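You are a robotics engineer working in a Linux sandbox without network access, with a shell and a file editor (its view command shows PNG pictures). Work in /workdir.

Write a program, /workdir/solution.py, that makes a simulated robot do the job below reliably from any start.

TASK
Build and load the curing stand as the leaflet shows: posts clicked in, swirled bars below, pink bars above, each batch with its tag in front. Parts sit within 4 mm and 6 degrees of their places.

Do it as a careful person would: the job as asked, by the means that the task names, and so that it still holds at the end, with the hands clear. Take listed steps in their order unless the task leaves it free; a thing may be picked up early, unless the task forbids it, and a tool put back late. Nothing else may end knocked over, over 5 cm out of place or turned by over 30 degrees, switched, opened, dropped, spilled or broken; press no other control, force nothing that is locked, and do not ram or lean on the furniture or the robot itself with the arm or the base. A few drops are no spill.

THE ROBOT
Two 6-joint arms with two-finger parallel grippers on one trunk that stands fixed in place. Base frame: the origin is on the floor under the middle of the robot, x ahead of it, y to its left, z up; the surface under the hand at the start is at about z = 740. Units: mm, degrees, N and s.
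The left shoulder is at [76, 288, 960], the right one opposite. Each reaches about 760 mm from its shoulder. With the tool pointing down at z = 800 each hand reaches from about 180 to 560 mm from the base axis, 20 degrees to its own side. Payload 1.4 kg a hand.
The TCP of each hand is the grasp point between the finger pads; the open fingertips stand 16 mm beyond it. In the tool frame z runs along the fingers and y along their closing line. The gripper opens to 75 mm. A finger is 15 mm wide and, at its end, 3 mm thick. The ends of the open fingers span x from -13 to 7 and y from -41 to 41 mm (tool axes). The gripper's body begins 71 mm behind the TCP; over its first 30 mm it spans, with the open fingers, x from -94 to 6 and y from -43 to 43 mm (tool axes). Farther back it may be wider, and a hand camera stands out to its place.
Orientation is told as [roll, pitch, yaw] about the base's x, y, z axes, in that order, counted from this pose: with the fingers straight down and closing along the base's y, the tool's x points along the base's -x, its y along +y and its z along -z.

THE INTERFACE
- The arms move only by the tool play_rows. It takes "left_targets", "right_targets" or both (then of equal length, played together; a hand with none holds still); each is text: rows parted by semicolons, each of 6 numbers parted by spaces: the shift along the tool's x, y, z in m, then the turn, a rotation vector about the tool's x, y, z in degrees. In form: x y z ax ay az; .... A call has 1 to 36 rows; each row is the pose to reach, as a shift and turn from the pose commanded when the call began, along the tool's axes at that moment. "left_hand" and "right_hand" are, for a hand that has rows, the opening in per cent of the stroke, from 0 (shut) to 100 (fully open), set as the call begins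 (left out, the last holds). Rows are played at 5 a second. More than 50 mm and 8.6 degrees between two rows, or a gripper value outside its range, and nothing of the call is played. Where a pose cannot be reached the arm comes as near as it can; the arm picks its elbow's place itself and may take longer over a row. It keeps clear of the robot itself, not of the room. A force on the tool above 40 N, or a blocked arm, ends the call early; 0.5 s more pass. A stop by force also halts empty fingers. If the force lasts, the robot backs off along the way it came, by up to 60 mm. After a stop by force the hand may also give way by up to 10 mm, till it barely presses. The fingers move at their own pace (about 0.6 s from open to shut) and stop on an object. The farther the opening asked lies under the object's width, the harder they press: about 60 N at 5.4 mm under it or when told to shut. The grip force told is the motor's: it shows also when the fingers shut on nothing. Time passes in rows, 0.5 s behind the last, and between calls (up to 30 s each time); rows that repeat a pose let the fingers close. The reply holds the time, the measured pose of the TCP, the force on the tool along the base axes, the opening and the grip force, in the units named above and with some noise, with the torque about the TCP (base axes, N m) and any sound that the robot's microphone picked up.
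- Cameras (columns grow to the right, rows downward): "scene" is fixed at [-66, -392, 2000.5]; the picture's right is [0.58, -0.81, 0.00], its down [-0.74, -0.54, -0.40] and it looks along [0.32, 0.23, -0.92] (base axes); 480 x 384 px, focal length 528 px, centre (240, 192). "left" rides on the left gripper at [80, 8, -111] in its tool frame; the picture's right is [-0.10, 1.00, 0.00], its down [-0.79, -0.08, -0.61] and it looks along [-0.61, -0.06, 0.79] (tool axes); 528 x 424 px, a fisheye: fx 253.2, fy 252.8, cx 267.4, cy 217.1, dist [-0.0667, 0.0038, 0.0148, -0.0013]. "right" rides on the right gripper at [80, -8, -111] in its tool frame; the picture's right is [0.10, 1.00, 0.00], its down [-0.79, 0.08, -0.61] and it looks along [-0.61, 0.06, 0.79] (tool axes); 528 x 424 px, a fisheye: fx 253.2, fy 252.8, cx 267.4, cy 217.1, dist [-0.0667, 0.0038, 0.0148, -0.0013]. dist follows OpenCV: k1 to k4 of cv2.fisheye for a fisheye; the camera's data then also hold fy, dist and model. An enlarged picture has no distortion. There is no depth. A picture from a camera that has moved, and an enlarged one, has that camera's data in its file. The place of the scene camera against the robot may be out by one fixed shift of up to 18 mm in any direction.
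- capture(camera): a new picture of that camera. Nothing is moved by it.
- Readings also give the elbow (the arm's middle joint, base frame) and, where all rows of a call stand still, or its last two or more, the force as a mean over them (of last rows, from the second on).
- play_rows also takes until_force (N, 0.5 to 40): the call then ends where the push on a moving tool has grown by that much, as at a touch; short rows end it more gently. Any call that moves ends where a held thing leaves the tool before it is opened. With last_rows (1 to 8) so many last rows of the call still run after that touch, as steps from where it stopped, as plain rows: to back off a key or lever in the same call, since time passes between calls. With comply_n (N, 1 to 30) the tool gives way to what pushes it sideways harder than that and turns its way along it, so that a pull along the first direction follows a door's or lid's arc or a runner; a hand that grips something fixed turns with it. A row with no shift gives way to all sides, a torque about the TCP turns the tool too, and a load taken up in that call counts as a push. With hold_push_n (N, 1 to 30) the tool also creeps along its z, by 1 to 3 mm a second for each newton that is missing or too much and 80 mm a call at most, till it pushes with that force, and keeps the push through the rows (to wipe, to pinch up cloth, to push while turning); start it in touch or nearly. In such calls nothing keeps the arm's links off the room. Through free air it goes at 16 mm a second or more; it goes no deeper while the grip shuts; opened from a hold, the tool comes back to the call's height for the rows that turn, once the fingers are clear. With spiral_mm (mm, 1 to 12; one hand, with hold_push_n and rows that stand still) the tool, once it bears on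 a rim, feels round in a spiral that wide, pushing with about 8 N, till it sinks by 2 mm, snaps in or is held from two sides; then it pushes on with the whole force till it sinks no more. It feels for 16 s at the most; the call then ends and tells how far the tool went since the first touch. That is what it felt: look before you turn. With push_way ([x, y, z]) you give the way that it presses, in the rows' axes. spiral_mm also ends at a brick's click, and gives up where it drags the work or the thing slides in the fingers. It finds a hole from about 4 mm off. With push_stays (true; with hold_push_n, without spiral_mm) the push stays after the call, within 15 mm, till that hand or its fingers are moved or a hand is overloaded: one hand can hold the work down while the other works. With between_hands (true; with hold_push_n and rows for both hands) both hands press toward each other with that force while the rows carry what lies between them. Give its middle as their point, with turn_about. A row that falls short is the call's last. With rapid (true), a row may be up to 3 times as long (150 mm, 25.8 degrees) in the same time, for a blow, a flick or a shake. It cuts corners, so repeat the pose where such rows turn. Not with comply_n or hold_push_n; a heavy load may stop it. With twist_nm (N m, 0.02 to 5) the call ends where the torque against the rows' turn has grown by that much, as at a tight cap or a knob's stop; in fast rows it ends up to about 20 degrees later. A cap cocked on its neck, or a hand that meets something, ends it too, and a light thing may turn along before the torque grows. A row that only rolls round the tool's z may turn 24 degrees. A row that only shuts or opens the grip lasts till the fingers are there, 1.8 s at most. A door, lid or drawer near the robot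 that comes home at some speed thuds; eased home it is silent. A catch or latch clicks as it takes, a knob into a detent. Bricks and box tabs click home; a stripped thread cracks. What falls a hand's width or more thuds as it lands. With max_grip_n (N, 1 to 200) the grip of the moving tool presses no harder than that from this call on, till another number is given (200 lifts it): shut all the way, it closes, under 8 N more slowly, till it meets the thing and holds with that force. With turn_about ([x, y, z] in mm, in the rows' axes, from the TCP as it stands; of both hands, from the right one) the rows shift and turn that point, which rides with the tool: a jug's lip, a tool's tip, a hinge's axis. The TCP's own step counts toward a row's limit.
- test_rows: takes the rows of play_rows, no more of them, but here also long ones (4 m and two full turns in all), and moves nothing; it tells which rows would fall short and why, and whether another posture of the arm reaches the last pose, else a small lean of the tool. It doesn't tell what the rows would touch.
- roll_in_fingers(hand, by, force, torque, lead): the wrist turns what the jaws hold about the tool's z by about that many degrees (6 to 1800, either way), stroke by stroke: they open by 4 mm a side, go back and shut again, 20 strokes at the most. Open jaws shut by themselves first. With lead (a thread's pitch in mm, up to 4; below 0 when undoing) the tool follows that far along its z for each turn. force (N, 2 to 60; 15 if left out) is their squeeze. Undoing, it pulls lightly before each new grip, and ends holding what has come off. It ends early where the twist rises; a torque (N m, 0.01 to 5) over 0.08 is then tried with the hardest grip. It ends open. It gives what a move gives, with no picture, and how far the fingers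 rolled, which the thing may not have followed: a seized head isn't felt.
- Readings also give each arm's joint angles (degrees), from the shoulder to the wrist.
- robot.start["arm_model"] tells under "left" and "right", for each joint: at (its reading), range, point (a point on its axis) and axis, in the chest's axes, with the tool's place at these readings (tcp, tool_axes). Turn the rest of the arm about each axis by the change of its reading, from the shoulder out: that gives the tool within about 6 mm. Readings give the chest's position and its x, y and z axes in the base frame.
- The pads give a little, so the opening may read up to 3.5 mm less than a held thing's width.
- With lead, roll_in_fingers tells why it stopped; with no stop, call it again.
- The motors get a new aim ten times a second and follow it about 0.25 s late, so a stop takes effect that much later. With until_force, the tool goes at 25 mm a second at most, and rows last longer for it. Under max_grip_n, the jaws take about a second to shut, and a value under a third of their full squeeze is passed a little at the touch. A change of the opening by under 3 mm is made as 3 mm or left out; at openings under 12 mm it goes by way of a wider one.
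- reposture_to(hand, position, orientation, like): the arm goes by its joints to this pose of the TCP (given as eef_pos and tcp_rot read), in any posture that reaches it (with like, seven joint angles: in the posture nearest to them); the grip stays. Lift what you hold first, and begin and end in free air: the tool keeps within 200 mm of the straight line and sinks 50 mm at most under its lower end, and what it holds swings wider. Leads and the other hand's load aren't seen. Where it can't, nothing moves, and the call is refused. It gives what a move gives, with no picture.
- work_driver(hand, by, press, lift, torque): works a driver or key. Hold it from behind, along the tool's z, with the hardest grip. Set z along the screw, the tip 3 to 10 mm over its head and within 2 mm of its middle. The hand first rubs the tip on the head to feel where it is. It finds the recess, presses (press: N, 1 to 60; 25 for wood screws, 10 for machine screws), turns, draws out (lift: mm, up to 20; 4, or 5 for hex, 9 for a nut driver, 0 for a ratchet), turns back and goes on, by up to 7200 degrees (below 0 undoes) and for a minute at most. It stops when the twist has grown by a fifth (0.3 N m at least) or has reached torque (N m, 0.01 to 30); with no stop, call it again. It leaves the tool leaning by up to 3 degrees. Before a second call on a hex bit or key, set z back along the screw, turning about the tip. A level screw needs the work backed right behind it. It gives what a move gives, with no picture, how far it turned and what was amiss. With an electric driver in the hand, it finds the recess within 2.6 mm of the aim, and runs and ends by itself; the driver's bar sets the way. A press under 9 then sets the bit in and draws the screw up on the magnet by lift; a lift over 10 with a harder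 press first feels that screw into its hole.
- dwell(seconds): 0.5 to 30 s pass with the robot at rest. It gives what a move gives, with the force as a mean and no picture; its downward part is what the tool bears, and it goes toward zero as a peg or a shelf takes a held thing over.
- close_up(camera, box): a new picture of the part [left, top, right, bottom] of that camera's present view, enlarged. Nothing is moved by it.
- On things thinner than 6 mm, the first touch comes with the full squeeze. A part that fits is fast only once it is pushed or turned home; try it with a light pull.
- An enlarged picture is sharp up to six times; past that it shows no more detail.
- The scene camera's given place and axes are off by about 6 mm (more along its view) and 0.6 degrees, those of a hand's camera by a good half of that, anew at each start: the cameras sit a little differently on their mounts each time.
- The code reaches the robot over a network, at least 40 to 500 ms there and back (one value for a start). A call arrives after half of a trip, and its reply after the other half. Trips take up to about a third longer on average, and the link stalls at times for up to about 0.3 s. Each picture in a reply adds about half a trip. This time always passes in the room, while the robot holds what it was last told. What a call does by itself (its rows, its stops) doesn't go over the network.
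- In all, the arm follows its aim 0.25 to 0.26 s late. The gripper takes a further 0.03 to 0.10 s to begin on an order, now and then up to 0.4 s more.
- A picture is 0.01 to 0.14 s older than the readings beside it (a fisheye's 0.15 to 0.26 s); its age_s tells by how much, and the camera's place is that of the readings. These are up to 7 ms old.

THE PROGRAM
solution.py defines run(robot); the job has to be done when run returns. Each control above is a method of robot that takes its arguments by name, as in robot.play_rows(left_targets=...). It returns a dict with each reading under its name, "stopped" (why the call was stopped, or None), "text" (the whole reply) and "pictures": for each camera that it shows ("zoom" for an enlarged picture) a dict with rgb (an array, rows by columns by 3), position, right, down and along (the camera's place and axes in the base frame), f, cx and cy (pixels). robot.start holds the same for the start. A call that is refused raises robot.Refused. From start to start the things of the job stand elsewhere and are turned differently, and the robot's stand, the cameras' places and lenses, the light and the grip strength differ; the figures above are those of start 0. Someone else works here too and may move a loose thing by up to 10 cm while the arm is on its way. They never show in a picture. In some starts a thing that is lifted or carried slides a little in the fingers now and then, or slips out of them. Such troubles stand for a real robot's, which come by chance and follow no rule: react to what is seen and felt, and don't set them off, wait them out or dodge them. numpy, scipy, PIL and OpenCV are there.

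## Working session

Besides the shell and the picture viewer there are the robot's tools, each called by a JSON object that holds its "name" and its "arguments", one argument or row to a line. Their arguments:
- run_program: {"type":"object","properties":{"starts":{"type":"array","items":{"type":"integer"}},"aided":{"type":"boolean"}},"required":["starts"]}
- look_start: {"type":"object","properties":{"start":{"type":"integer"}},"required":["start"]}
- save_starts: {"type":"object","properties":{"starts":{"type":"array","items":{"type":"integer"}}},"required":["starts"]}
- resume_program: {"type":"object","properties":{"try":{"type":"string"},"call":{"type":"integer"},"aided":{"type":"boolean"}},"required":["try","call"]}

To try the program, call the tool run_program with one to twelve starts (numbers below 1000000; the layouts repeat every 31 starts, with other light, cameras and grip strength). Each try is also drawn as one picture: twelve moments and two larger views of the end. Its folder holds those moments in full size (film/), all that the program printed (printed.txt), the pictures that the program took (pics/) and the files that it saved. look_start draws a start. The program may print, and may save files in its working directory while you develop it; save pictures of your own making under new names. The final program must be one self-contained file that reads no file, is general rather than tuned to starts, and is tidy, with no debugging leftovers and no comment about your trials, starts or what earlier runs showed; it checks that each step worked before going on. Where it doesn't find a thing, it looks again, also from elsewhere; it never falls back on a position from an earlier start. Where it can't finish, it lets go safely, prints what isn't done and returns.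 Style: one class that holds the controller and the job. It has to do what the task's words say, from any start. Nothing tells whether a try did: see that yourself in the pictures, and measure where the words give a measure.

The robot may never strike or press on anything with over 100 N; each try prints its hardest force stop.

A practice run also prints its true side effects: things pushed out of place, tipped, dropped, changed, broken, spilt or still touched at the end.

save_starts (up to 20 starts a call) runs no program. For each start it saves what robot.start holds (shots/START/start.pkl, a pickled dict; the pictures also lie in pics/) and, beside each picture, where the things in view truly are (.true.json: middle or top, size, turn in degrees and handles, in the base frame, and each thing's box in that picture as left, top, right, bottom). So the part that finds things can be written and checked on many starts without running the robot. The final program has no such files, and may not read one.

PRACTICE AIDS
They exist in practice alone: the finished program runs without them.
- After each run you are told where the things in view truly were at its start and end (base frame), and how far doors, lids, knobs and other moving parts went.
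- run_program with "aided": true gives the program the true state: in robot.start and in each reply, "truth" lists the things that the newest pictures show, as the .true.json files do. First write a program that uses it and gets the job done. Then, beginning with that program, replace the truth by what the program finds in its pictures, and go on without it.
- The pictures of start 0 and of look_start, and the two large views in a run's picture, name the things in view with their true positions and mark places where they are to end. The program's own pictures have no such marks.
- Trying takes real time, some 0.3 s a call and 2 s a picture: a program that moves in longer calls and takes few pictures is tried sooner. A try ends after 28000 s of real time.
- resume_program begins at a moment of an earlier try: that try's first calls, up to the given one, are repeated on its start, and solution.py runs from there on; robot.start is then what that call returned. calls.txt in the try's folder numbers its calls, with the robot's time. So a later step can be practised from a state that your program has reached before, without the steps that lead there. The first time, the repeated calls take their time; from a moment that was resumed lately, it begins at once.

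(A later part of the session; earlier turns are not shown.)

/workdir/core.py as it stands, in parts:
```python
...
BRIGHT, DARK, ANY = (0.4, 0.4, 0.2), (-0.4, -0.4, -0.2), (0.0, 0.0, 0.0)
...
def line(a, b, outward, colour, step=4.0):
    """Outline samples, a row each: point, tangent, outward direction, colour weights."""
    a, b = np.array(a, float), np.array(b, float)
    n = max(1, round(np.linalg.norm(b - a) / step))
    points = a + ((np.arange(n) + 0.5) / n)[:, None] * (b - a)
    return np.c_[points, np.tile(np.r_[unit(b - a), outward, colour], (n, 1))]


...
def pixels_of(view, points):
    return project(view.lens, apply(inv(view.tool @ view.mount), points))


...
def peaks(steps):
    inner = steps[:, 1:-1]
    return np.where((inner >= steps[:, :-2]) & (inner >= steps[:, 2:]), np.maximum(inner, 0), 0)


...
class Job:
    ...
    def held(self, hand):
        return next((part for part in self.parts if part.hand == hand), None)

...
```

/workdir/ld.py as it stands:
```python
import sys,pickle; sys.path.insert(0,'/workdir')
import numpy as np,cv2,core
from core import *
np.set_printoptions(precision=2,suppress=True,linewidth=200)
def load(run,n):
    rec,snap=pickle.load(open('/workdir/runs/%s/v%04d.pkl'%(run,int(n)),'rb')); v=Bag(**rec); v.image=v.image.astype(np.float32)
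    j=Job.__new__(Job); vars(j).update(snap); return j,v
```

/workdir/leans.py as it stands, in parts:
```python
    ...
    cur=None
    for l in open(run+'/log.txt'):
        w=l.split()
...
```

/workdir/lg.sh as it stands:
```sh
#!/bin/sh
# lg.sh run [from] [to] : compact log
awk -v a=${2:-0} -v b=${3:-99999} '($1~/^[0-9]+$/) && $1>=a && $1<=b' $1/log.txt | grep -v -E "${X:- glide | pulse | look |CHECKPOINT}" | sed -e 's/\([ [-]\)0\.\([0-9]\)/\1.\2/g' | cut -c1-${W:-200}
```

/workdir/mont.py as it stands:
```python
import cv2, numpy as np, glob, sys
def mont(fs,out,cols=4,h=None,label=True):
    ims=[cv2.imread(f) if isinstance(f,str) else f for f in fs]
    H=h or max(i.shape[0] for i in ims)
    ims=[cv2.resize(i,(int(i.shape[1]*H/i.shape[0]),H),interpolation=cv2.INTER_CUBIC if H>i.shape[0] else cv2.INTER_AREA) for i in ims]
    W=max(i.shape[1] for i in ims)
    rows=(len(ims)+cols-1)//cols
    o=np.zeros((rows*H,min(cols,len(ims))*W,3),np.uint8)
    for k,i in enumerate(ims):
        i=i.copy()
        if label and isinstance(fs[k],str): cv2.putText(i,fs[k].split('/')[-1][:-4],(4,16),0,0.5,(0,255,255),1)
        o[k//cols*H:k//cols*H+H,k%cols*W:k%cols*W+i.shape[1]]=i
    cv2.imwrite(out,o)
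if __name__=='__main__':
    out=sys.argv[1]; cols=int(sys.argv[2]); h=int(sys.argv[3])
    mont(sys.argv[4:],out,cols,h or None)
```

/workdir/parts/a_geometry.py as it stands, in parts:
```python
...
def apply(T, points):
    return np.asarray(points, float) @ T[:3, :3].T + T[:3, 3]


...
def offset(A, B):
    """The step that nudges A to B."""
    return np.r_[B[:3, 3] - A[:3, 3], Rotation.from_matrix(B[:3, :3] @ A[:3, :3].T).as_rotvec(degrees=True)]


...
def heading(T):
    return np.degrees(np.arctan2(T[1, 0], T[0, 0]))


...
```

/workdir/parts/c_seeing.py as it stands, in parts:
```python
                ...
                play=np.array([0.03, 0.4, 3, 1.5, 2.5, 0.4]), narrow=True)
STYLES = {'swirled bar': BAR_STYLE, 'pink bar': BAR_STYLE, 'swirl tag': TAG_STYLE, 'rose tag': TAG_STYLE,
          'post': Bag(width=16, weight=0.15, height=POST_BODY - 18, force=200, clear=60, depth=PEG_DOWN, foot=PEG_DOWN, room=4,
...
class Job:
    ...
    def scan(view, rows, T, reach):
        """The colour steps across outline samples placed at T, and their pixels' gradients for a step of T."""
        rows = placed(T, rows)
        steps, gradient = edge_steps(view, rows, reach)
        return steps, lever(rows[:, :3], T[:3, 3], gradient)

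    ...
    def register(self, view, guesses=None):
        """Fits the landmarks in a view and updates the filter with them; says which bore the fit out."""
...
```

View /workdir/v/m.jpg

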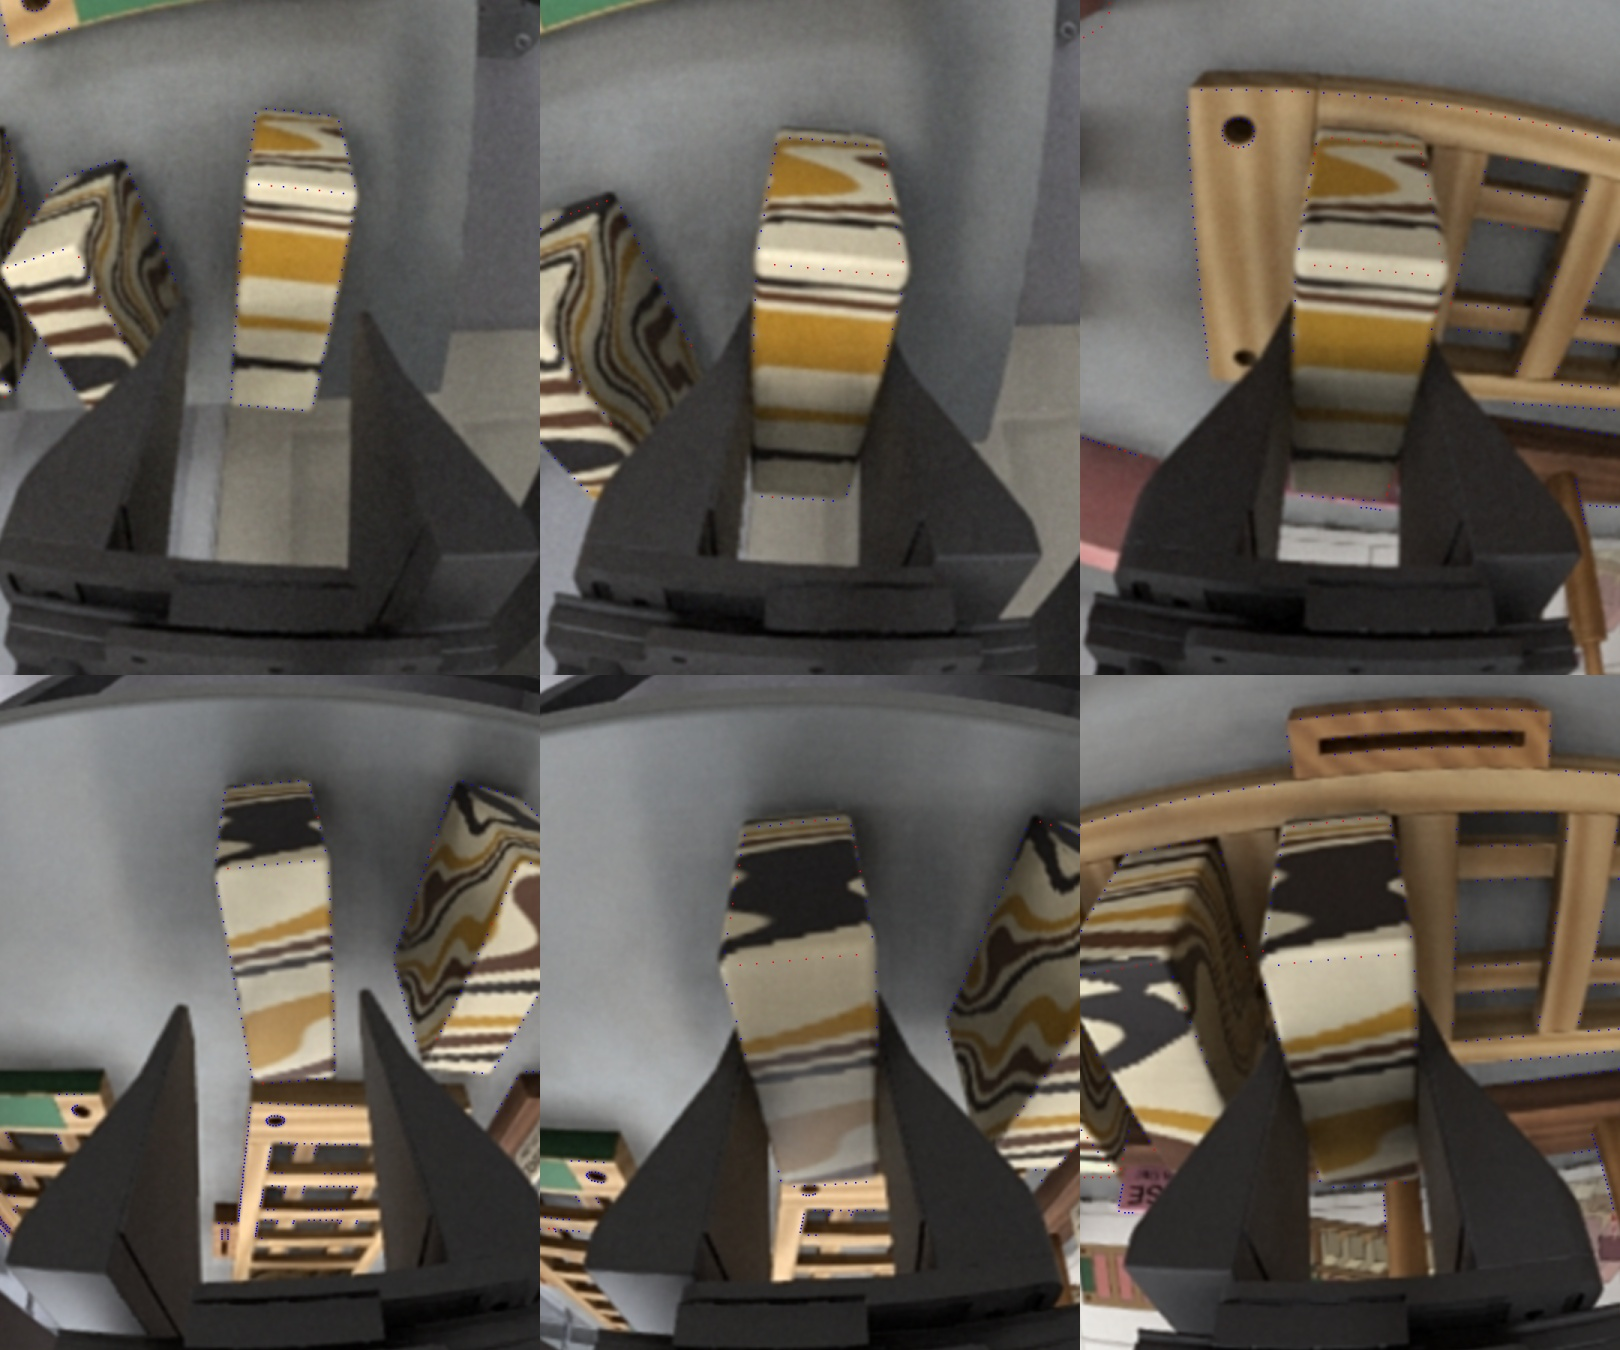

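```bash
cd /workdir; cat > t12.py <<'EOF'
from ld import *
import glob
tiles=[]
for run in sorted(glob.glob('runs/033_*')):
    L=[l.split() for l in open(run+'/log.txt')]
    for i,w in enumerate(L):
        if len(w)>3 and w[2]=='closed' and 26<float(w[3])<29:
            n=int(w[0])+1
            try: j,v=load(run[5:],n)
            except Exception: continue
            j.note=lambda *a:None
            b=j.held(v.hand)
            if b is None or b.kind!='swirled bar': continue
            b.stripes=None
            T0=v.tool@b.grip; t0=v.tool.copy(); j.register(v); T=v.tool@b.grip
            rows=line((-41.5,-10,-30),(-41.5,10,-30),(-1,0,-1),ANY,2)
            steps,J=j.scan(v,rows,T,12)
            p=np.median(steps,0); pk=peaks(p[None])[0]; k=np.nonzero(pk>max(7,.15*pk.max()))[0][-1]; s=(k-24)/2
            nxt=[x for x in L[i:] if len(x)>3 and x[2]=='in'][:1]
            print(run[9:],n,'z %.1f'%(T[2,3]-770),'jump',offset(t0,v.tool)[:3],'edge %.1f px -> dx %.1f'%(s,s/(J[:,:3].mean(0)@T[:3,0])),'pk',pk[k].round(),'rest',pk[k+1:].max(initial=0).round(1),'| in',' '.join(nxt[0][10:13]))
            u=pixels_of(v,apply(T,(-41.5,0,-30))); x0,y0=(u-[32,20]).astype(int); sc=4
            im=cv2.warpAffine(np.clip(v.image,0,255).astype(np.uint8)[:,:,::-1].copy(),np.float32([[sc,0,-x0*sc+(sc-1)/2],[0,sc,-y0*sc+(sc-1)/2]]),(64*sc,44*sc),flags=cv2.INTER_CUBIC)
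            for dx,col in ((0,(0,0,255)),(s/(J[:,:3].mean(0)@T[:3,0]),(255,255,0))):
                for q in pixels_of(v,apply(T,rows[:,:3]+[dx,0,0])):
                    x,y=((q-(x0,y0)+.5)*sc).astype(int); im[y-1:y+1,x-1:x+1]=col
            cv2.putText(im,'%s %d'%(run[-2:],n),(2,12),0,.4,(0,255,255),1); tiles.append(im)
while len(tiles)%6: tiles.append(0*tiles[0])
cv2.imwrite('v/m.jpg',np.vstack([np.hstack(tiles[i:i+6]) for i in range(0,len(tiles),6)]),[1,92])
EOF
python3 t12.py
```

```text
start35 121 z -1.1 jump [ 0.21 -0.27  0.14] edge 0.0 px -> dx -0.0 pk 14.0 rest 4.1 | in [-0.61 1.85 -6.6
start35 151 z -1.3 jump [ 0.17 -0.48  0.11] edge 0.0 px -> dx -0.0 pk 9.0 rest 4.3 | in [-1.16 0.49 -3.0
start35 180 z -1.6 jump [-0.42 -0.67  0.35] edge 3.0 px -> dx -2.1 pk 8.0 rest 4.1 | in [-1.13 0.23 -1.71
start36 37 z 0.1 jump [-0.2   0.24  0.91] edge -3.5 px -> dx 2.7 pk 20.0 rest 4.2 | in [-0.75 0.76 -6.7
start36 102 z 5.9 jump [ 0.9  -0.23 -0.58] edge -1.5 px -> dx 1.1 pk 24.0 rest 3.6 | in [-2.22 -0.93 -4.2
start36 141 z -0.9 jump [-1.61  1.95 -0.75] edge 0.5 px -> dx -0.4 pk 12.0 rest 3.3 | in [-0.73 -0.26 -2.00
start36 192 z -1.0 jump [ 0.09  0.25 -0.05] edge -1.5 px -> dx 1.1 pk 14.0 rest 4.0 | in [0.73 0.30 -0.32
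start36 228 z -3.8 jump [ 0.74 -0.13 -0.58] edge -5.5 px -> dx 3.8 pk 11.0 rest 5.7 | in [-1.18 1.38 -5.1
start36 254 z -2.6 jump [ 0.37  0.04 -0.21] edge -2.5 px -> dx 1.7 pk 8.0 rest 3.4 | in [-1.23 0.74 -4.2
start36 282 z -2.0 jump [ 0.59  0.8  -1.18] edge -3.5 px -> dx 2.4 pk 9.0 rest 3.3 | in [-1.54 0.63 -4.4
start39 34 z -0.4 jump [ 0.05  0.58 -0.63] edge -4.0 px -> dx 2.8 pk 14.0 rest 4.8 | in [-0.73 0.21 -3.5
start39 66 z -1.2 jump [ 0.52  0.51 -0.43] edge -5.0 px -> dx 3.5 pk 16.0 rest 5.8 | in [-0.83 0.38 -2.94
start39 91 z -1.6 jump [ 0.1  -0.05  0.5 ] edge -1.0 px -> dx 0.7 pk 8.0 rest 4.6 | in [-1.46 0.68 -3.0
start39 115 z -1.1 jump [ 0.35  0.3  -0.08] edge -3.5 px -> dx 2.4 pk 13.0 rest 4.0 | in [-1.10 0.15 -2.95
start39 141 z -1.6 jump [-0.46  0.18 -0.59] edge -3.5 px -> dx 2.5 pk 11.0 rest 3.7 | in [-1.00 0.72 -4.1
start39 174 z -2.6 jump [0.03 0.55 0.08] edge 3.0 px -> dx -2.1 pk 16.0 rest 3.3 | in [-0.57 0.65 -0.86
start40 33 z -1.3 jump [ 0.38  3.28 -1.12] edge 5.0 px -> dx -3.5 pk 14.0 rest 3.4 | in [-0.45 -0.98 -2.56
start63 31 z -0.4 jump [-0.59 -0.36  0.15] edge -0.5 px -> dx 0.4 pk 15.0 rest 3.0 | in [-0.46 0.87 -8.0
start63 68 z -1.7 jump [ 0.62  0.7  -0.61] edge -2.0 px -> dx 1.4 pk 10.0 rest 4.4 | in [-1.33 0.70 -4.7
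start63 103 z -1.0 jump [-0.13  0.11  0.47] edge 0.0 px -> dx -0.0 pk 10.0 rest 4.8 | in [-1.27 0.24 -3.9
start63 128 z -3.0 jump [-0.18 -0.01 -0.16] edge -3.0 px -> dx 2.1 pk 18.0 rest 6.0 | in [-0.82 1.21 -4.7
start63 158 z -2.3 jump [-0.26  0.06 -0.87] edge -2.5 px -> dx 1.8 pk 16.0 rest 4.4 | in [-0.95 0.40 -3.4
start63 190 z -1.5 jump [ 0.58  1.4  -0.73] edge -2.5 px -> dx 1.7 pk 15.0 rest 4.1 | in [-1.58 0.68 -3.6
start65 32 z -0.3 jump [0.08 0.33 0.14] edge -1.0 px -> dx 0.7 pk 25.0 rest 4.6 | in [-0.67 -0.16 -2.64
start65 100 z -0.2 jump [-0.5  -0.2   0.49] edge 1.0 px -> dx -0.8 pk 7.0 rest 5.2 | in [0.13 0.05 -1.21
start65 172 z -2.1 jump [ 0.05  0.74 -1.07] edge -4.0 px -> dx 3.1 pk 8.0 rest 4.8 | in [-0.34 0.35 -1.65
start65 200 z -1.5 jump [-0.04  1.2  -0.75] edge 0.0 px -> dx -0.0 pk 21.0 rest 4.1 | in [-0.22 0.19 -1.55
start65 279 z -4.5 jump [-0.28  1.02  0.38] edge -1.0 px -> dx 0.7 pk 25.0 rest 3.4 | in [-1.57 -0.36 -3.9
start65 369 z -1.9 jump [-0.12  1.06 -0.79] edge -4.0 px -> dx 3.0 pk 12.0 rest 4.2 | in [-2.75 0.77 -5.9
```

View /workdir/v/m.jpg

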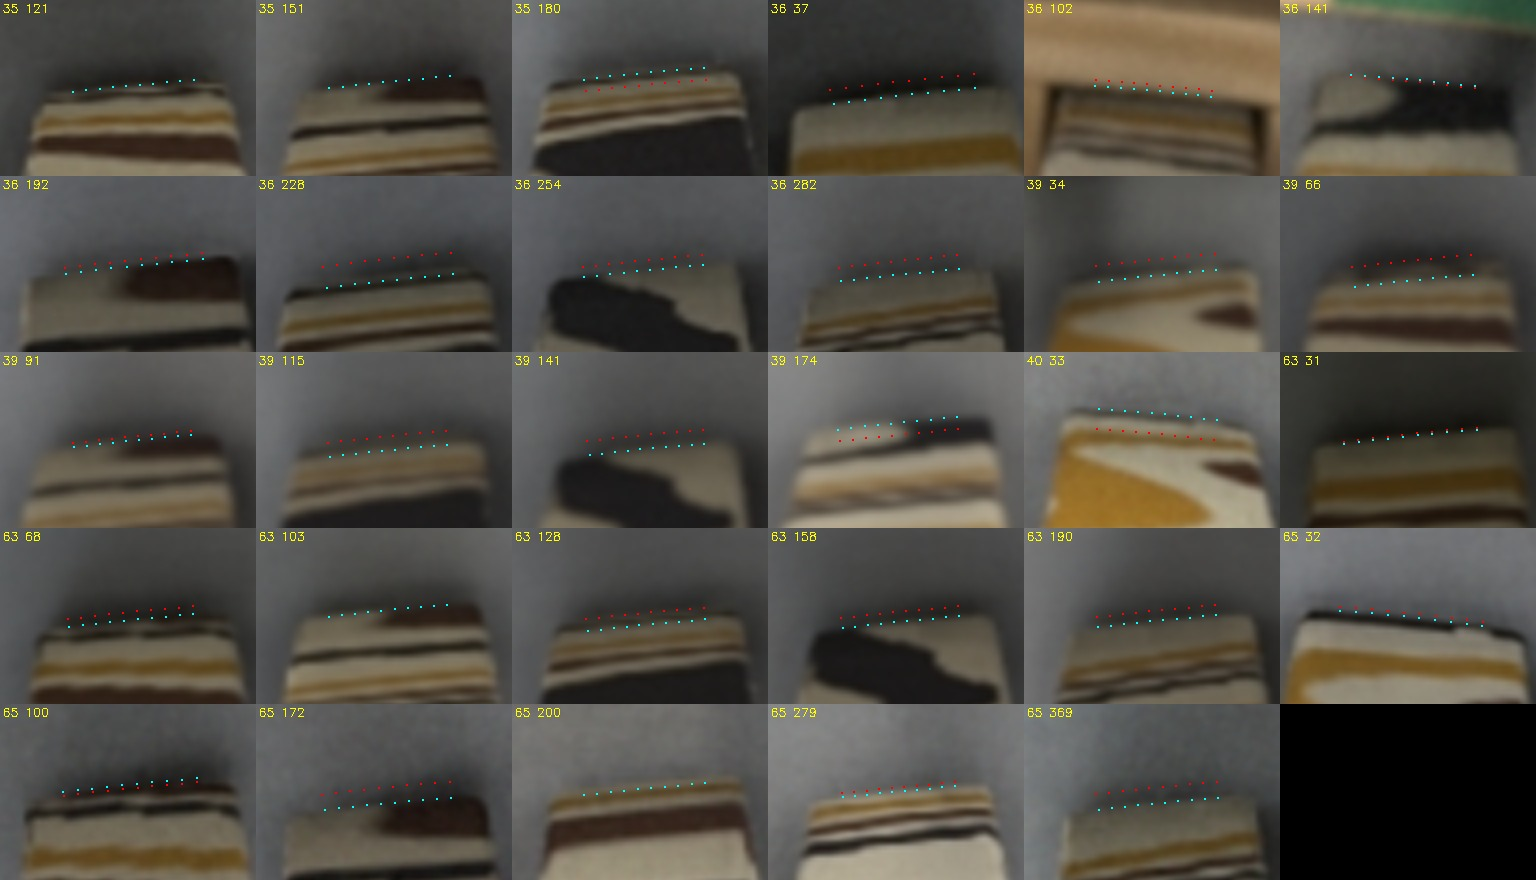

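```bash
cd /workdir; cat > seen.py <<'EOF'
import sys,re
import numpy as np
np.set_printoptions(precision=1,suppress=True,linewidth=200)
for run in sys.argv[1:]:
    D={}
    for l in open(run+'/log.txt'):
        w=l.split()
        if len(w)<3: continue
        if w[2]=='plan': k=w[3]+w[4][:3]; ins=0
        if w[2]=='in': ins+=1
        if w[2]=='seen': D.setdefault(k,[]).append('%.1f,%.1f(%d)'%(float(w[3][1:]),float(w[5]),ins))
    for k,v in D.items(): print(run[9:],k,' '.join(v[:9]))
EOF
python3 seen.py runs/033_start{36,39,63,65} runs/031_start38
```

```text
start36 swirledbar 1.8,-1.5(1) -1.3,3.9(1) -0.7,1.6(2) 0.3,-1.7(8) 0.3,-1.0(4) 1.6,-1.7(1) 0.5,-0.7(1) 0.8,0.8(1)
start36 swirltag -0.1,-2.0(2)
start36 greenshe 0.3,-0.8(1)
start36 pinkbar -1.5,-0.2(1) 0.2,2.3(1) 0.0,2.0(2) -0.7,-0.7(1) -1.4,-0.5(1) 1.2,0.2(1)
start39 swirledbar 1.2,-1.3(1) 2.2,-0.9(1) -1.2,-0.9(1) -0.8,0.1(1) 1.5,-0.9(1) 1.1,-0.4(40)
start39 swirltag -0.0,-0.2(1)
start39 greenshe 0.9,1.6(1)
start63 swirledbar 2.4,-0.7(1) 2.7,3.1(1) 1.0,2.2(2) 2.2,-0.1(1) 1.7,0.1(1) -0.5,-1.9(1) 1.1,0.7(1)
start63 swirltag -0.6,0.1(2)
start63 greenshe 2.0,0.2(1)
start63 pinkbar 0.6,-0.3(2) -0.3,1.0(8) 0.5,-0.1(8) 0.0,-0.4(1) -0.8,-0.4(2) 1.0,-0.2(7)
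start63 rosetag 0.8,-0.4(1)
start65 swirledbar 1.9,2.8(1) 0.8,0.2(7) 1.3,-0.7(10) 0.7,0.6(2) 3.1,1.5(12) -0.4,3.3(1) -0.9,5.2(3) -1.4,5.1(4) 0.8,3.4(5)
start65 swirltag 0.6,-0.7(1)
start65 greenshe -0.1,-0.4(1)
start65 pinkbar 0.8,-0.2(8) 0.8,-0.1(8) 0.7,-0.3(1) -0.1,-0.6(1) 1.3,-0.4(2) -0.3,-0.1(1)
start65 rosetag 0.5,-0.4(1)
start38 swirledbar 0.4,-0.3(1) 2.3,-0.1(1) 1.0,0.3(2) 0.6,0.7(3) -1.1,-0.5(1) -0.1,0.1(1)
start38 swirltag 0.4,0.7(1)
start38 greenshe 0.4,0.7(1)
start38 pinkbar -1.4,0.0(1) -0.9,-0.5(1) 1.4,3.0(1) -2.2,0.5(1) -0.8,-0.0(1) 0.7,0.1(1)
start38 rosetag 0.8,1.0(1)
```

```bash
cd /workdir; X=' glide | pulse |CHECKPOINT| trim | miss ' W=150 sh lg.sh runs/033_start36 45 102;  X=' glide | pulse |CHECKPOINT| trim | miss ' W=150 sh lg.sh runs/033_start39 596 612
```

```text
46 155 look left [409.5 -154.0 803.4] jump [-1.66 -2.17 -.69 -.08 -.07 -.16] b0.98 r0.73
46 155 grip swirled bar [.01 .06 .00 .28 -.01 -.01] .89
48 157 look left [411.3 -153.4 805.6] jump [-.18 -.35 -.18 .00 .01 -.16] b0.97 r0.86
48 157 grip swirled bar [-.04 .02 .00 .12 .04 .01] .89
50 159 grip swirled bar [.00 -.10 .00 -.16 -.02 .06] .89
50 159 in [-1.05 .74 -7.8 1.13 .14 -.39] seen [-.75 .76 -6.7 1.07 .03 -.40] [-2.00 2.20 -.10]
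51 161 down [2.37 .97 -1.29 .05 .10 .28] [7.5 -13.2 -1.40]
52 161 grip swirled bar [-.01 .07 .02 -.17 .19 .03] .85
52 161 seen [1.78 1.05 -1.53 -.00 .27 .25]
55 164 look left [415.7 -154.1 837.6] jump [-.61 -.24 -.96 .02 -.09 .04] b0.99 r0.96
55 164 result swirled bar [.72 1.37 -.54 -.04 -.05 .18] .60
55 164 result swirled bar [5.7 1.05 -8.5 -1.91 2.89 .06] .78
55 164 TROUBLE the swirled bar sits badly
57 167 look left [417.9 -156.9 904.8] jump [-.24 .17 -.01 -.21 -.09 -.03] b1.00 r0.95
57 167 plan swirled bar 12 right turn 0 0 tilt 10.00 lean 0 at [.00 .00 13.0] open 44 spare 8
61 181 look right [422.5 -149.5 829.1] jump [.17 .49 3.9 .54 -.20 -.07] b1.00 r0.94
61 181 follow swirled bar 12 [-9.5 -.84 .72 .01 -.05 .14] .56
61 181 follow swirled bar 12 [-10.1 -.83 3.1 .03 -.97 -.03] .61
61 181 TROUBLE the swirled bar is not where it was
64 187 look right [373.8 -255.0 982.5] jump [-1.49 1.59 -2.21 -.22 .34 .04] b0.93 g1.00 r0.97
66 190 look right [364.7 -199.0 984.6] jump [-.36 -1.55 .16 -.18 .08 -.04] b0.95 g1.00 r0.96
68 192 look right [374.6 -289.2 985.4] jump [.01 1.39 .19 .26 -.14 -.06] b0.93 g0.99 r0.97
68 192 refound swirled bar .71 [8.1 28.3 9.1 -.26 -3.2 -90.9]
68 192 plan swirled bar 12 right turn 180 0 tilt 10.00 lean 0 at [.00 .00 13.0] open 44 spare 8
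71 211 look right [433.6 -130.2 840.5] jump [1.38 -3.2 1.37 -.22 -.57 -.04] b0.89 g0.93 r1.00
71 211 follow swirled bar 12 [-2.42 .18 -.26 -.05 -.02 1.60] .42
71 211 follow swirled bar 12 [14.7 -.99 1.08 -.28 -.10 -4.1] .56
71 211 TROUBLE the swirled bar is not where it was
74 221 look right [370.5 -251.9 983.0] jump [-2.65 3.5 -1.27 .37 .53 .30] b0.94 g0.99 r0.97
76 223 look right [361.9 -202.3 986.2] jump [.75 -1.08 1.08 -.00 -.17 -.28] b0.95 g1.00 r0.97
78 226 look right [375.5 -278.0 984.4] jump [-1.00 .63 .27 .11 .04 .14] b0.93 g0.99 r0.95
78 226 refound swirled bar .69 [-68.0 87.4 11.0 -4.1 -10.1 1.16]
78 226 plan swirled bar 12 right turn 180 0 tilt 10.00 lean 0 at [.00 .00 13.0] open 44 spare 8
81 245 look right [359.3 -39.5 849.0] jump [.65 -1.08 -1.12 -.46 -.18 -.10] b0.93 g1.00 r0.92
81 245 follow swirled bar 12 [7.7 2.33 .93 -.11 .04 -.13] .56
81 245 follow swirled bar 12 [8.0 3.8 -4.0 -.88 -.45 -.31] .66
83 248 at grasp [.81 .67 .44 -.08 .12 -.18]
84 252 closed .00 37.10
86 255 TROUBLE the fingers missed the swirled bar
89 265 look right [347.2 -156.8 984.3] jump [-.43 1.40 -.90 .04 .11 .26] b0.94 g1.00 r0.99
91 267 look right [331.0 -130.8 985.3] jump [-.46 -.58 .27 -.02 .26 -.30] b0.94 g1.00 r0.91
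93 268 look right [345.9 -153.0 985.5] jump [.46 .78 .66 .02 -.34 .10] b0.94 g1.00 r0.99
93 268 refound swirled bar .94 [46.2 -121.6 -6.8 13.0 2.13 -89.5]
93 268 plan swirled bar 12 right turn 180 0 tilt 10.00 lean 0 at [.00 .00 13.0] open 44 spare 8
96 283 look right [411.0 -154.4 839.9] jump [-.42 -.31 .95 .26 .01 .18] b1.00 g1.00 r0.96
96 283 follow swirled bar 12 [-1.51 .06 -.73 .02 -.02 -.05] .95
100 289 at grasp [.70 -.37 .74 .09 -.13 -.15]
101 292 closed 27.50 27.90
596 970 look left [422.3 126.8 894.3] jump [-.44 -.34 -.47 .06 -.18 -.03] b0.83 g0.98
596 970 result green shelf [-.03 .01 .04 .00 .07 -.00] .98
596 970 plan pink bar 18 left turn 180 0 tilt 35.00 lean -7 at [.00 .00 13.0] open 44 spare 2.50
599 982 look left [199.9 -147.6 829.4] jump [-1.11 .43 1.24 .02 .23 .05] 
599 982 follow pink bar 18 [-6.2 -4.9 1.35 .13 -.05 .17] .49
599 982 follow pink bar 18 [-5.3 -2.73 4.2 -.75 .46 -.37] .58
599 982 TROUBLE the pink bar is not where it was
602 993 look left [295.4 134.5 984.4] jump [-.04 -1.88 -.92 -.07 -.29 -.14] b0.48 g0.97
604 995 look left [292.7 154.3 985.8] jump [-.42 -.06 -.12 .10 .16 .06] b0.46 g0.96
606 998 look left [296.3 76.0 985.0] jump [1.66 1.62 -.56 .18 -.38 .19] b0.48 g0.97
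606 998 refound pink bar .92 [2.08 .63 .00 -.09 .02 1.79]
606 998 plan pink bar 18 left turn 180 0 tilt 28.00 lean -7 at [.00 .00 13.0] open 41 spare 8
610 1015 look left [201.2 -145.6 828.9] jump [-.83 .11 1.14 -.21 .41 -.12] 
610 1015 follow pink bar 18 [-6.9 -5.0 1.15 .07 -.04 -1.70] .54
610 1015 follow pink bar 18 [-6.1 -3.1 4.1 -.67 .63 -2.13] .61
610 1015 TROUBLE the pink bar is not where it was
```

```bash
cd /workdir; python3 mont.py v/m.jpg 2 640 runs/033_start36/o0055.jpg runs/033_start36/o0061.jpg runs/033_start39/o0599.jpg runs/033_start39/o0604.jpg
```

```text
(no output)
```

View /workdir/v/m.jpg

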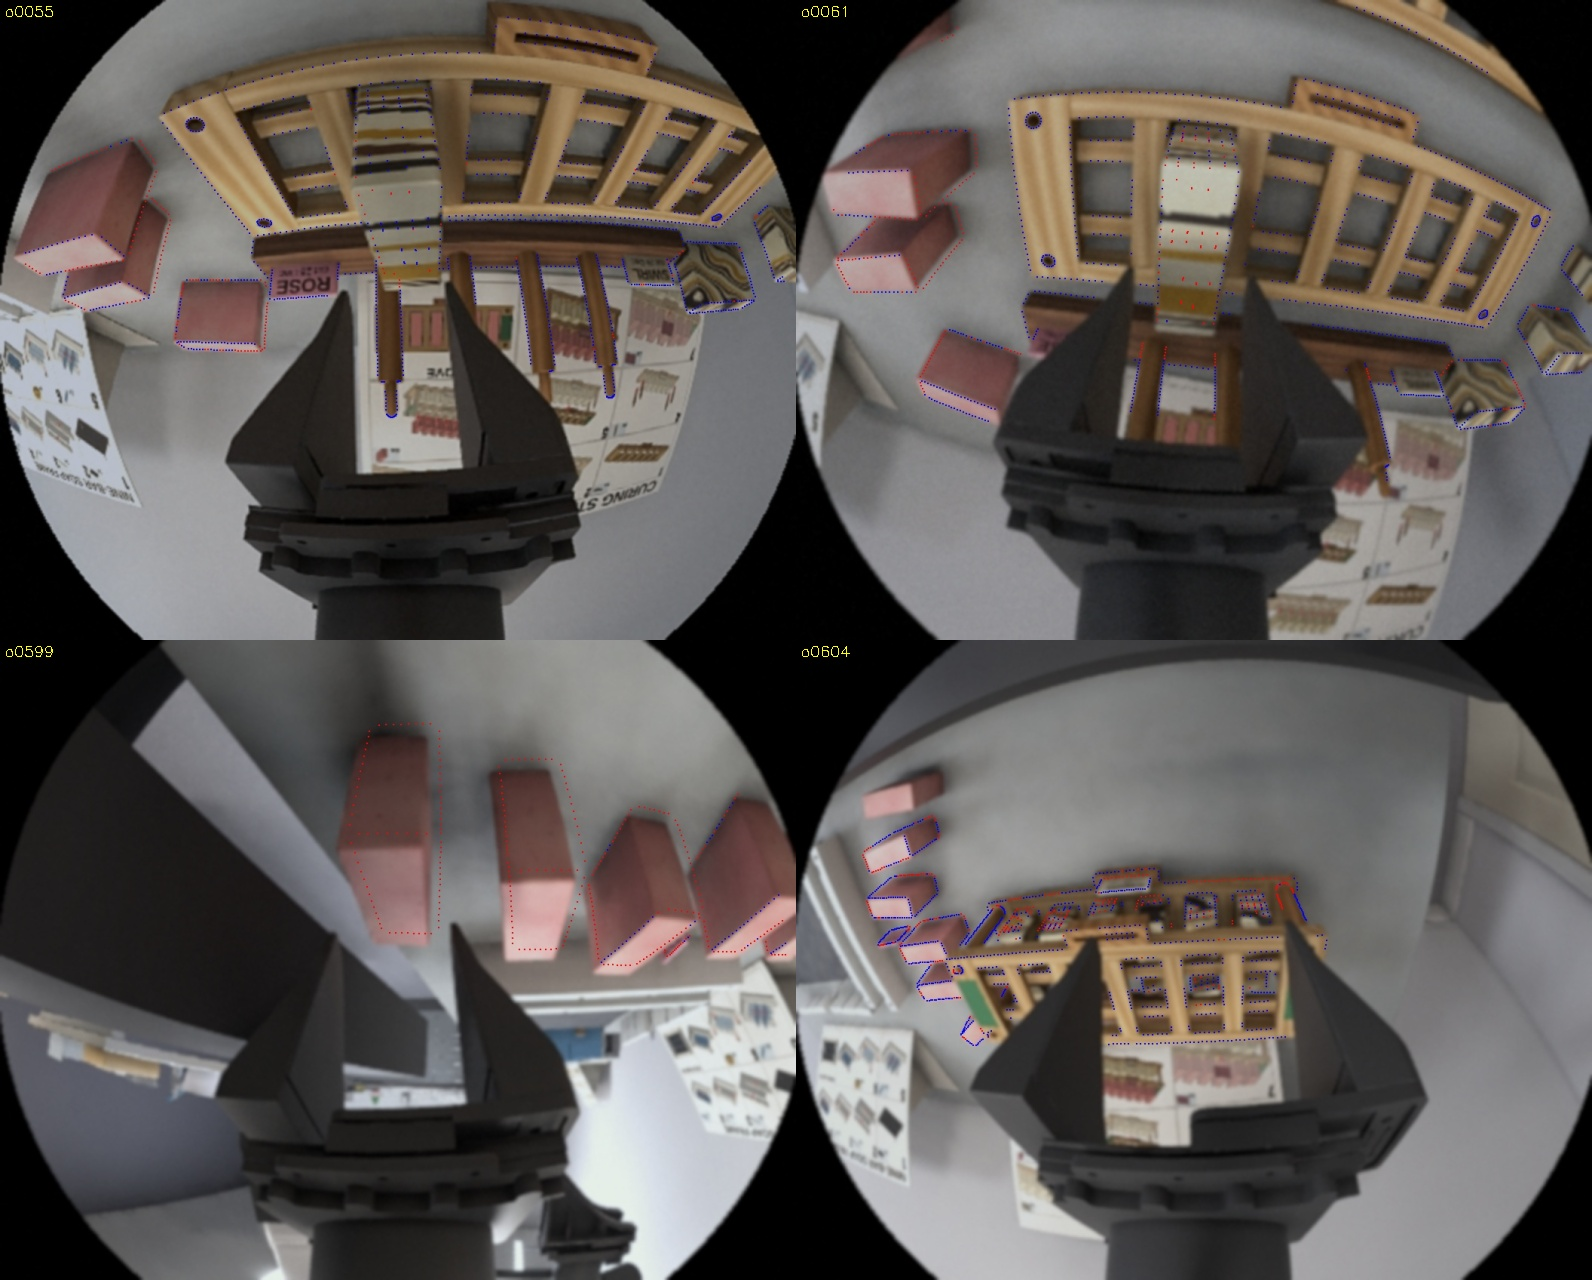

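```bash
cd /workdir; cat > t13.py <<'EOF'
from ld import *
import glob
for run in sorted(glob.glob('runs/033_start{36,39,63,65}'.replace('{36,39,63,65}','[36][3569]'))):
    print(run)
    cks=sorted(glob.glob(run+'/ck*pkl'))
    for f in cks[::4]:
        d=pickle.load(open(f,'rb')); print('  ',f.split('/')[-1],*['%s %s %.2f'%(m.kind[:3],m.T[:2,3],heading(m.T)) for m in (d['bottom'],d['rack'])])
EOF
python3 t13.py; grep -h "follow pink" runs/033_start{36,63,65}/log.txt | cut -c1-80 | head -50
```

```text
runs/033_start35
   ck0023_swirled_bar.pkl bot [427.02  81.42] -3.24 rac [539.79  86.42] -1.58
   ck0061_swirled_bar.pkl bot [426.16  82.62] -3.21 rac [538.85  87.61] -1.57
   ck0106_swirled_bar.pkl bot [426.08  82.71] -3.23 rac [538.79  87.69] -1.59
   ck0514_trouble.pkl bot [426.3   82.67] -3.27 rac [539.23  88.08] -1.47
runs/033_start36
   ck0023_swirled_bar.pkl bot [415.16 -76.94] 2.22 rac [524.75 -85.97] 0.37
   ck0068_swirled_bar.pkl bot [414.   -80.63] 1.85 rac [523.84 -91.09] 0.03
   ck0093_swirled_bar.pkl bot [412.84 -81.31] 1.87 rac [522.69 -91.65] 0.03
   ck0245_swirled_bar.pkl bot [412.72 -81.  ] 1.78 rac [522.33 -91.47] -0.02
   ck0374_post.pkl bot [413.13 -80.42] 1.70 rac [522.21 -91.11] 0.09
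   ck0457_post.pkl bot [413.78 -81.13] 2.11 rac [523.02 -89.67] 0.04
   ck0593_trouble.pkl bot [414.67 -80.86] 2.41 rac [522.8  -87.98] 0.11
   ck0638_pink_bar.pkl bot [414.56 -81.62] 2.57 rac [522.68 -87.98] 0.14
   ck0733_pink_bar.pkl bot [413.89 -82.04] 2.32 rac [522.36 -87.63] 0.10
   ck0777_trouble.pkl bot [413.93 -81.59] 2.30 rac [520.89 -87.04] -0.10
   ck0828_trouble.pkl bot [413.44 -81.32] 2.45 rac [520.97 -87.03] -0.10
   ck0872_trouble.pkl bot [413.67 -81.2 ] 2.51 rac [520.99 -87.03] -0.10
runs/033_start39
   ck0023_swirled_bar.pkl bot [424.42  78.81] -1.19 rac [538.55  68.1 ] -5.97
   ck0135_swirled_bar.pkl bot [423.69  79.68] -1.10 rac [538.51  69.04] -6.01
   ck0393_post.pkl bot [423.41  79.97] -1.00 rac [537.71  68.95] -5.86
   ck0569_green_shelf.pkl bot [424.07  78.02] -1.38 rac [537.9  69.5] -6.21
   ck0610_trouble.pkl bot [423.37  78.61] -1.56 rac [537.68  69.55] -6.26
   ck0632_trouble.pkl bot [423.11  79.05] -1.63 rac [537.67  69.67] -6.27
   ck0654_trouble.pkl bot [423.1   79.15] -1.70 rac [537.63  69.77] -6.27
runs/033_start63
   ck0023_swirled_bar.pkl bot [457.92  39.31] -0.30 rac [569.98  38.06] 1.39
   ck0151_swirled_bar.pkl bot [456.97  39.74] -0.38 rac [569.84  38.66] 1.43
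   ck0274_post.pkl bot [456.53  39.31] -0.42 rac [569.43  38.51] 1.43
   ck0456_green_shelf.pkl bot [455.22  39.01] -0.78 rac [570.46  37.13] 1.16
   ck0661_pink_bar.pkl bot [456.1   41.67] -0.73 rac [571.51  40.31] 1.46
   ck0820_end.pkl bot [455.93  41.  ] -0.62 rac [572.07  40.36] 1.37
runs/033_start65
   ck0023_swirled_bar.pkl bot [473.76 -29.49] 2.41 rac [595.5  -25.24] 0.76
   ck0270_swirled_bar.pkl bot [471.8 -31.1] 2.16 rac [594.96 -27.28] 0.69
   ck0430_post.pkl bot [471.05 -29.76] 2.18 rac [593.12 -26.78] 0.77
   ck0609_green_shelf.pkl bot [469.52 -30.81] 1.86 rac [593.01 -26.5 ] 0.51
   ck0777_pink_bar.pkl bot [470.94 -28.47] 2.23 rac [595.08 -23.71] 0.82
   ck0911_end.pkl bot [471.82 -27.95] 2.00 rac [595.26 -22.78] 0.83
590 1019 follow pink bar 15 [-2.99 -2.29 -0.34 0.00 0.06 -0.25] 0.72
590 1019 follow pink bar 14 [-2.70 -2.96 0.30 -0.02 0.01 -0.65] 0.74
593 1036 follow pink bar 15 [-0.26 -3.3 0.58 -0.08 -0.01 0.04] 0.57
593 1036 follow pink bar 15 [-0.24 -3.4 0.69 -0.36 -0.06 0.07] 0.57
604 1070 follow pink bar 15 [-2.98 -2.88 0.16 -0.07 0.10 -0.29] 0.63
604 1070 follow pink bar 15 [-3.2 -3.5 -0.27 -0.46 0.39 -0.17] 0.63
615 1102 follow pink bar 15 [-2.60 -1.93 0.55 -0.15 0.02 -0.63] 0.64
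615 1102 follow pink bar 15 [-2.67 -2.40 0.60 -0.74 0.12 -0.56] 0.67
615 1102 follow pink bar 14 [-0.59 -2.17 0.12 -0.01 0.02 1.14] 0.42
615 1102 follow pink bar 14 [0.34 -3.8 -1.25 -0.09 -0.29 2.10] 0.44
640 1144 follow pink bar 14 [-0.06 -0.86 -0.07 -0.07 0.02 0.16] 0.75
640 1144 follow pink bar 16 [-2.58 -4.6 -0.37 -0.08 -0.05 -0.23] 0.67
664 1183 follow pink bar 16 [3.5 0.49 0.59 -0.11 -0.01 -0.59] 0.76
664 1183 follow pink bar 17 [2.04 -5.1 0.37 -0.09 -0.15 -0.26] 0.49
664 1183 follow pink bar 17 [2.67 -5.6 0.16 -0.65 -0.90 -0.69] 0.51
687 1222 follow pink bar 17 [-3.6 -6.1 0.73 -0.01 -0.00 -0.70] 0.77
687 1222 follow pink bar 13 [-3.1 -7.0 0.01 -0.03 0.02 -0.34] 0.57
687 1222 follow pink bar 13 [-2.87 -8.1 -0.58 -0.60 0.15 -0.48] 0.60
713 1265 follow pink bar 13 [-5.7 -4.0 -0.97 0.07 -0.02 -0.55] 0.87
735 1305 follow pink bar 18 [-3.8 -5.6 -0.05 0.11 -0.02 -0.13] 0.59
735 1305 follow pink bar 18 [-3.8 -6.2 -0.84 0.08 0.23 -0.20] 0.64
746 1337 follow pink bar 18 [-3.3 1.33 -0.51 -0.02 0.03 0.17] 0.66
746 1337 follow pink bar 18 [-3.5 0.62 -1.33 -0.34 0.37 0.16] 0.68
512 984 follow pink bar 15 [-3.3 -4.7 2.41 -0.08 0.01 -0.00] 0.70
512 984 follow pink bar 17 [-1.45 -6.5 1.08 -0.05 0.04 -1.86] 0.50
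512 984 follow pink bar 17 [-2.38 -5.3 3.1 -0.83 0.22 -0.82] 0.54
545 1046 follow pink bar 17 [-2.89 -1.82 1.49 -0.05 0.21 0.37] 0.66
545 1046 follow pink bar 13 [-2.79 -0.46 0.97 -0.11 0.25 0.48] 0.72
547 1050 follow pink bar 17 [0.33 0.49 -0.22 -0.06 0.10 0.03] 0.81
547 1050 follow pink bar 13 [0.11 0.92 0.19 -0.02 0.04 -0.09] 0.86
607 1155 follow pink bar 13 [5.4 3.7 -1.56 0.30 -0.04 0.06] 0.95
607 1155 follow pink bar 16 [3.2 5.1 -0.84 0.18 -0.22 0.25] 0.78
664 1252 follow pink bar 16 [-2.37 -2.78 0.60 0.31 0.15 0.00] 0.98
664 1252 follow pink bar 14 [1.05 3.1 -0.22 0.20 -0.12 0.72] 0.89
684 1296 follow pink bar 14 [-0.18 1.49 -0.51 0.19 0.08 0.27] 0.97
684 1296 follow pink bar 18 [0.47 5.1 -1.13 0.19 -0.04 0.03] 0.87
713 1353 follow pink bar 18 [0.39 -1.08 1.56 0.27 -0.19 0.21] 0.93
650 1113 follow pink bar 13 [-1.63 -0.90 0.37 0.08 0.07 0.18] 0.86
650 1113 follow pink bar 14 [-1.00 -0.99 -0.09 -0.14 0.09 0.05] 0.74
705 1203 follow pink bar 14 [0.64 -0.43 0.27 0.07 0.05 0.17] 0.81
705 1203 follow pink bar 18 [0.07 -1.66 -0.24 -0.07 0.04 0.21] 0.54
705 1203 follow pink bar 18 [0.31 -2.15 -0.49 -0.21 0.06 0.11] 0.54
754 1282 follow pink bar 18 [-0.26 3.4 -0.76 0.28 0.05 -0.21] 0.97
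754 1282 follow pink bar 17 [-0.67 2.27 -0.25 0.12 0.01 -0.73] 0.73
780 1331 follow pink bar 17 [0.54 -0.11 -0.89 0.32 -0.02 0.62] 0.96
780 1331 follow pink bar 15 [0.43 2.25 -1.52 0.24 -0.07 -0.17] 0.79
810 1386 follow pink bar 15 [-1.17 -2.13 -0.14 -0.06 0.07 0.27] 0.85
810 1386 follow pink bar 16 [-1.09 0.35 -1.99 -0.08 -0.06 0.63] 0.70
840 1440 follow pink bar 16 [2.09 1.92 0.92 0.32 -0.07 -0.34] 0.94
```

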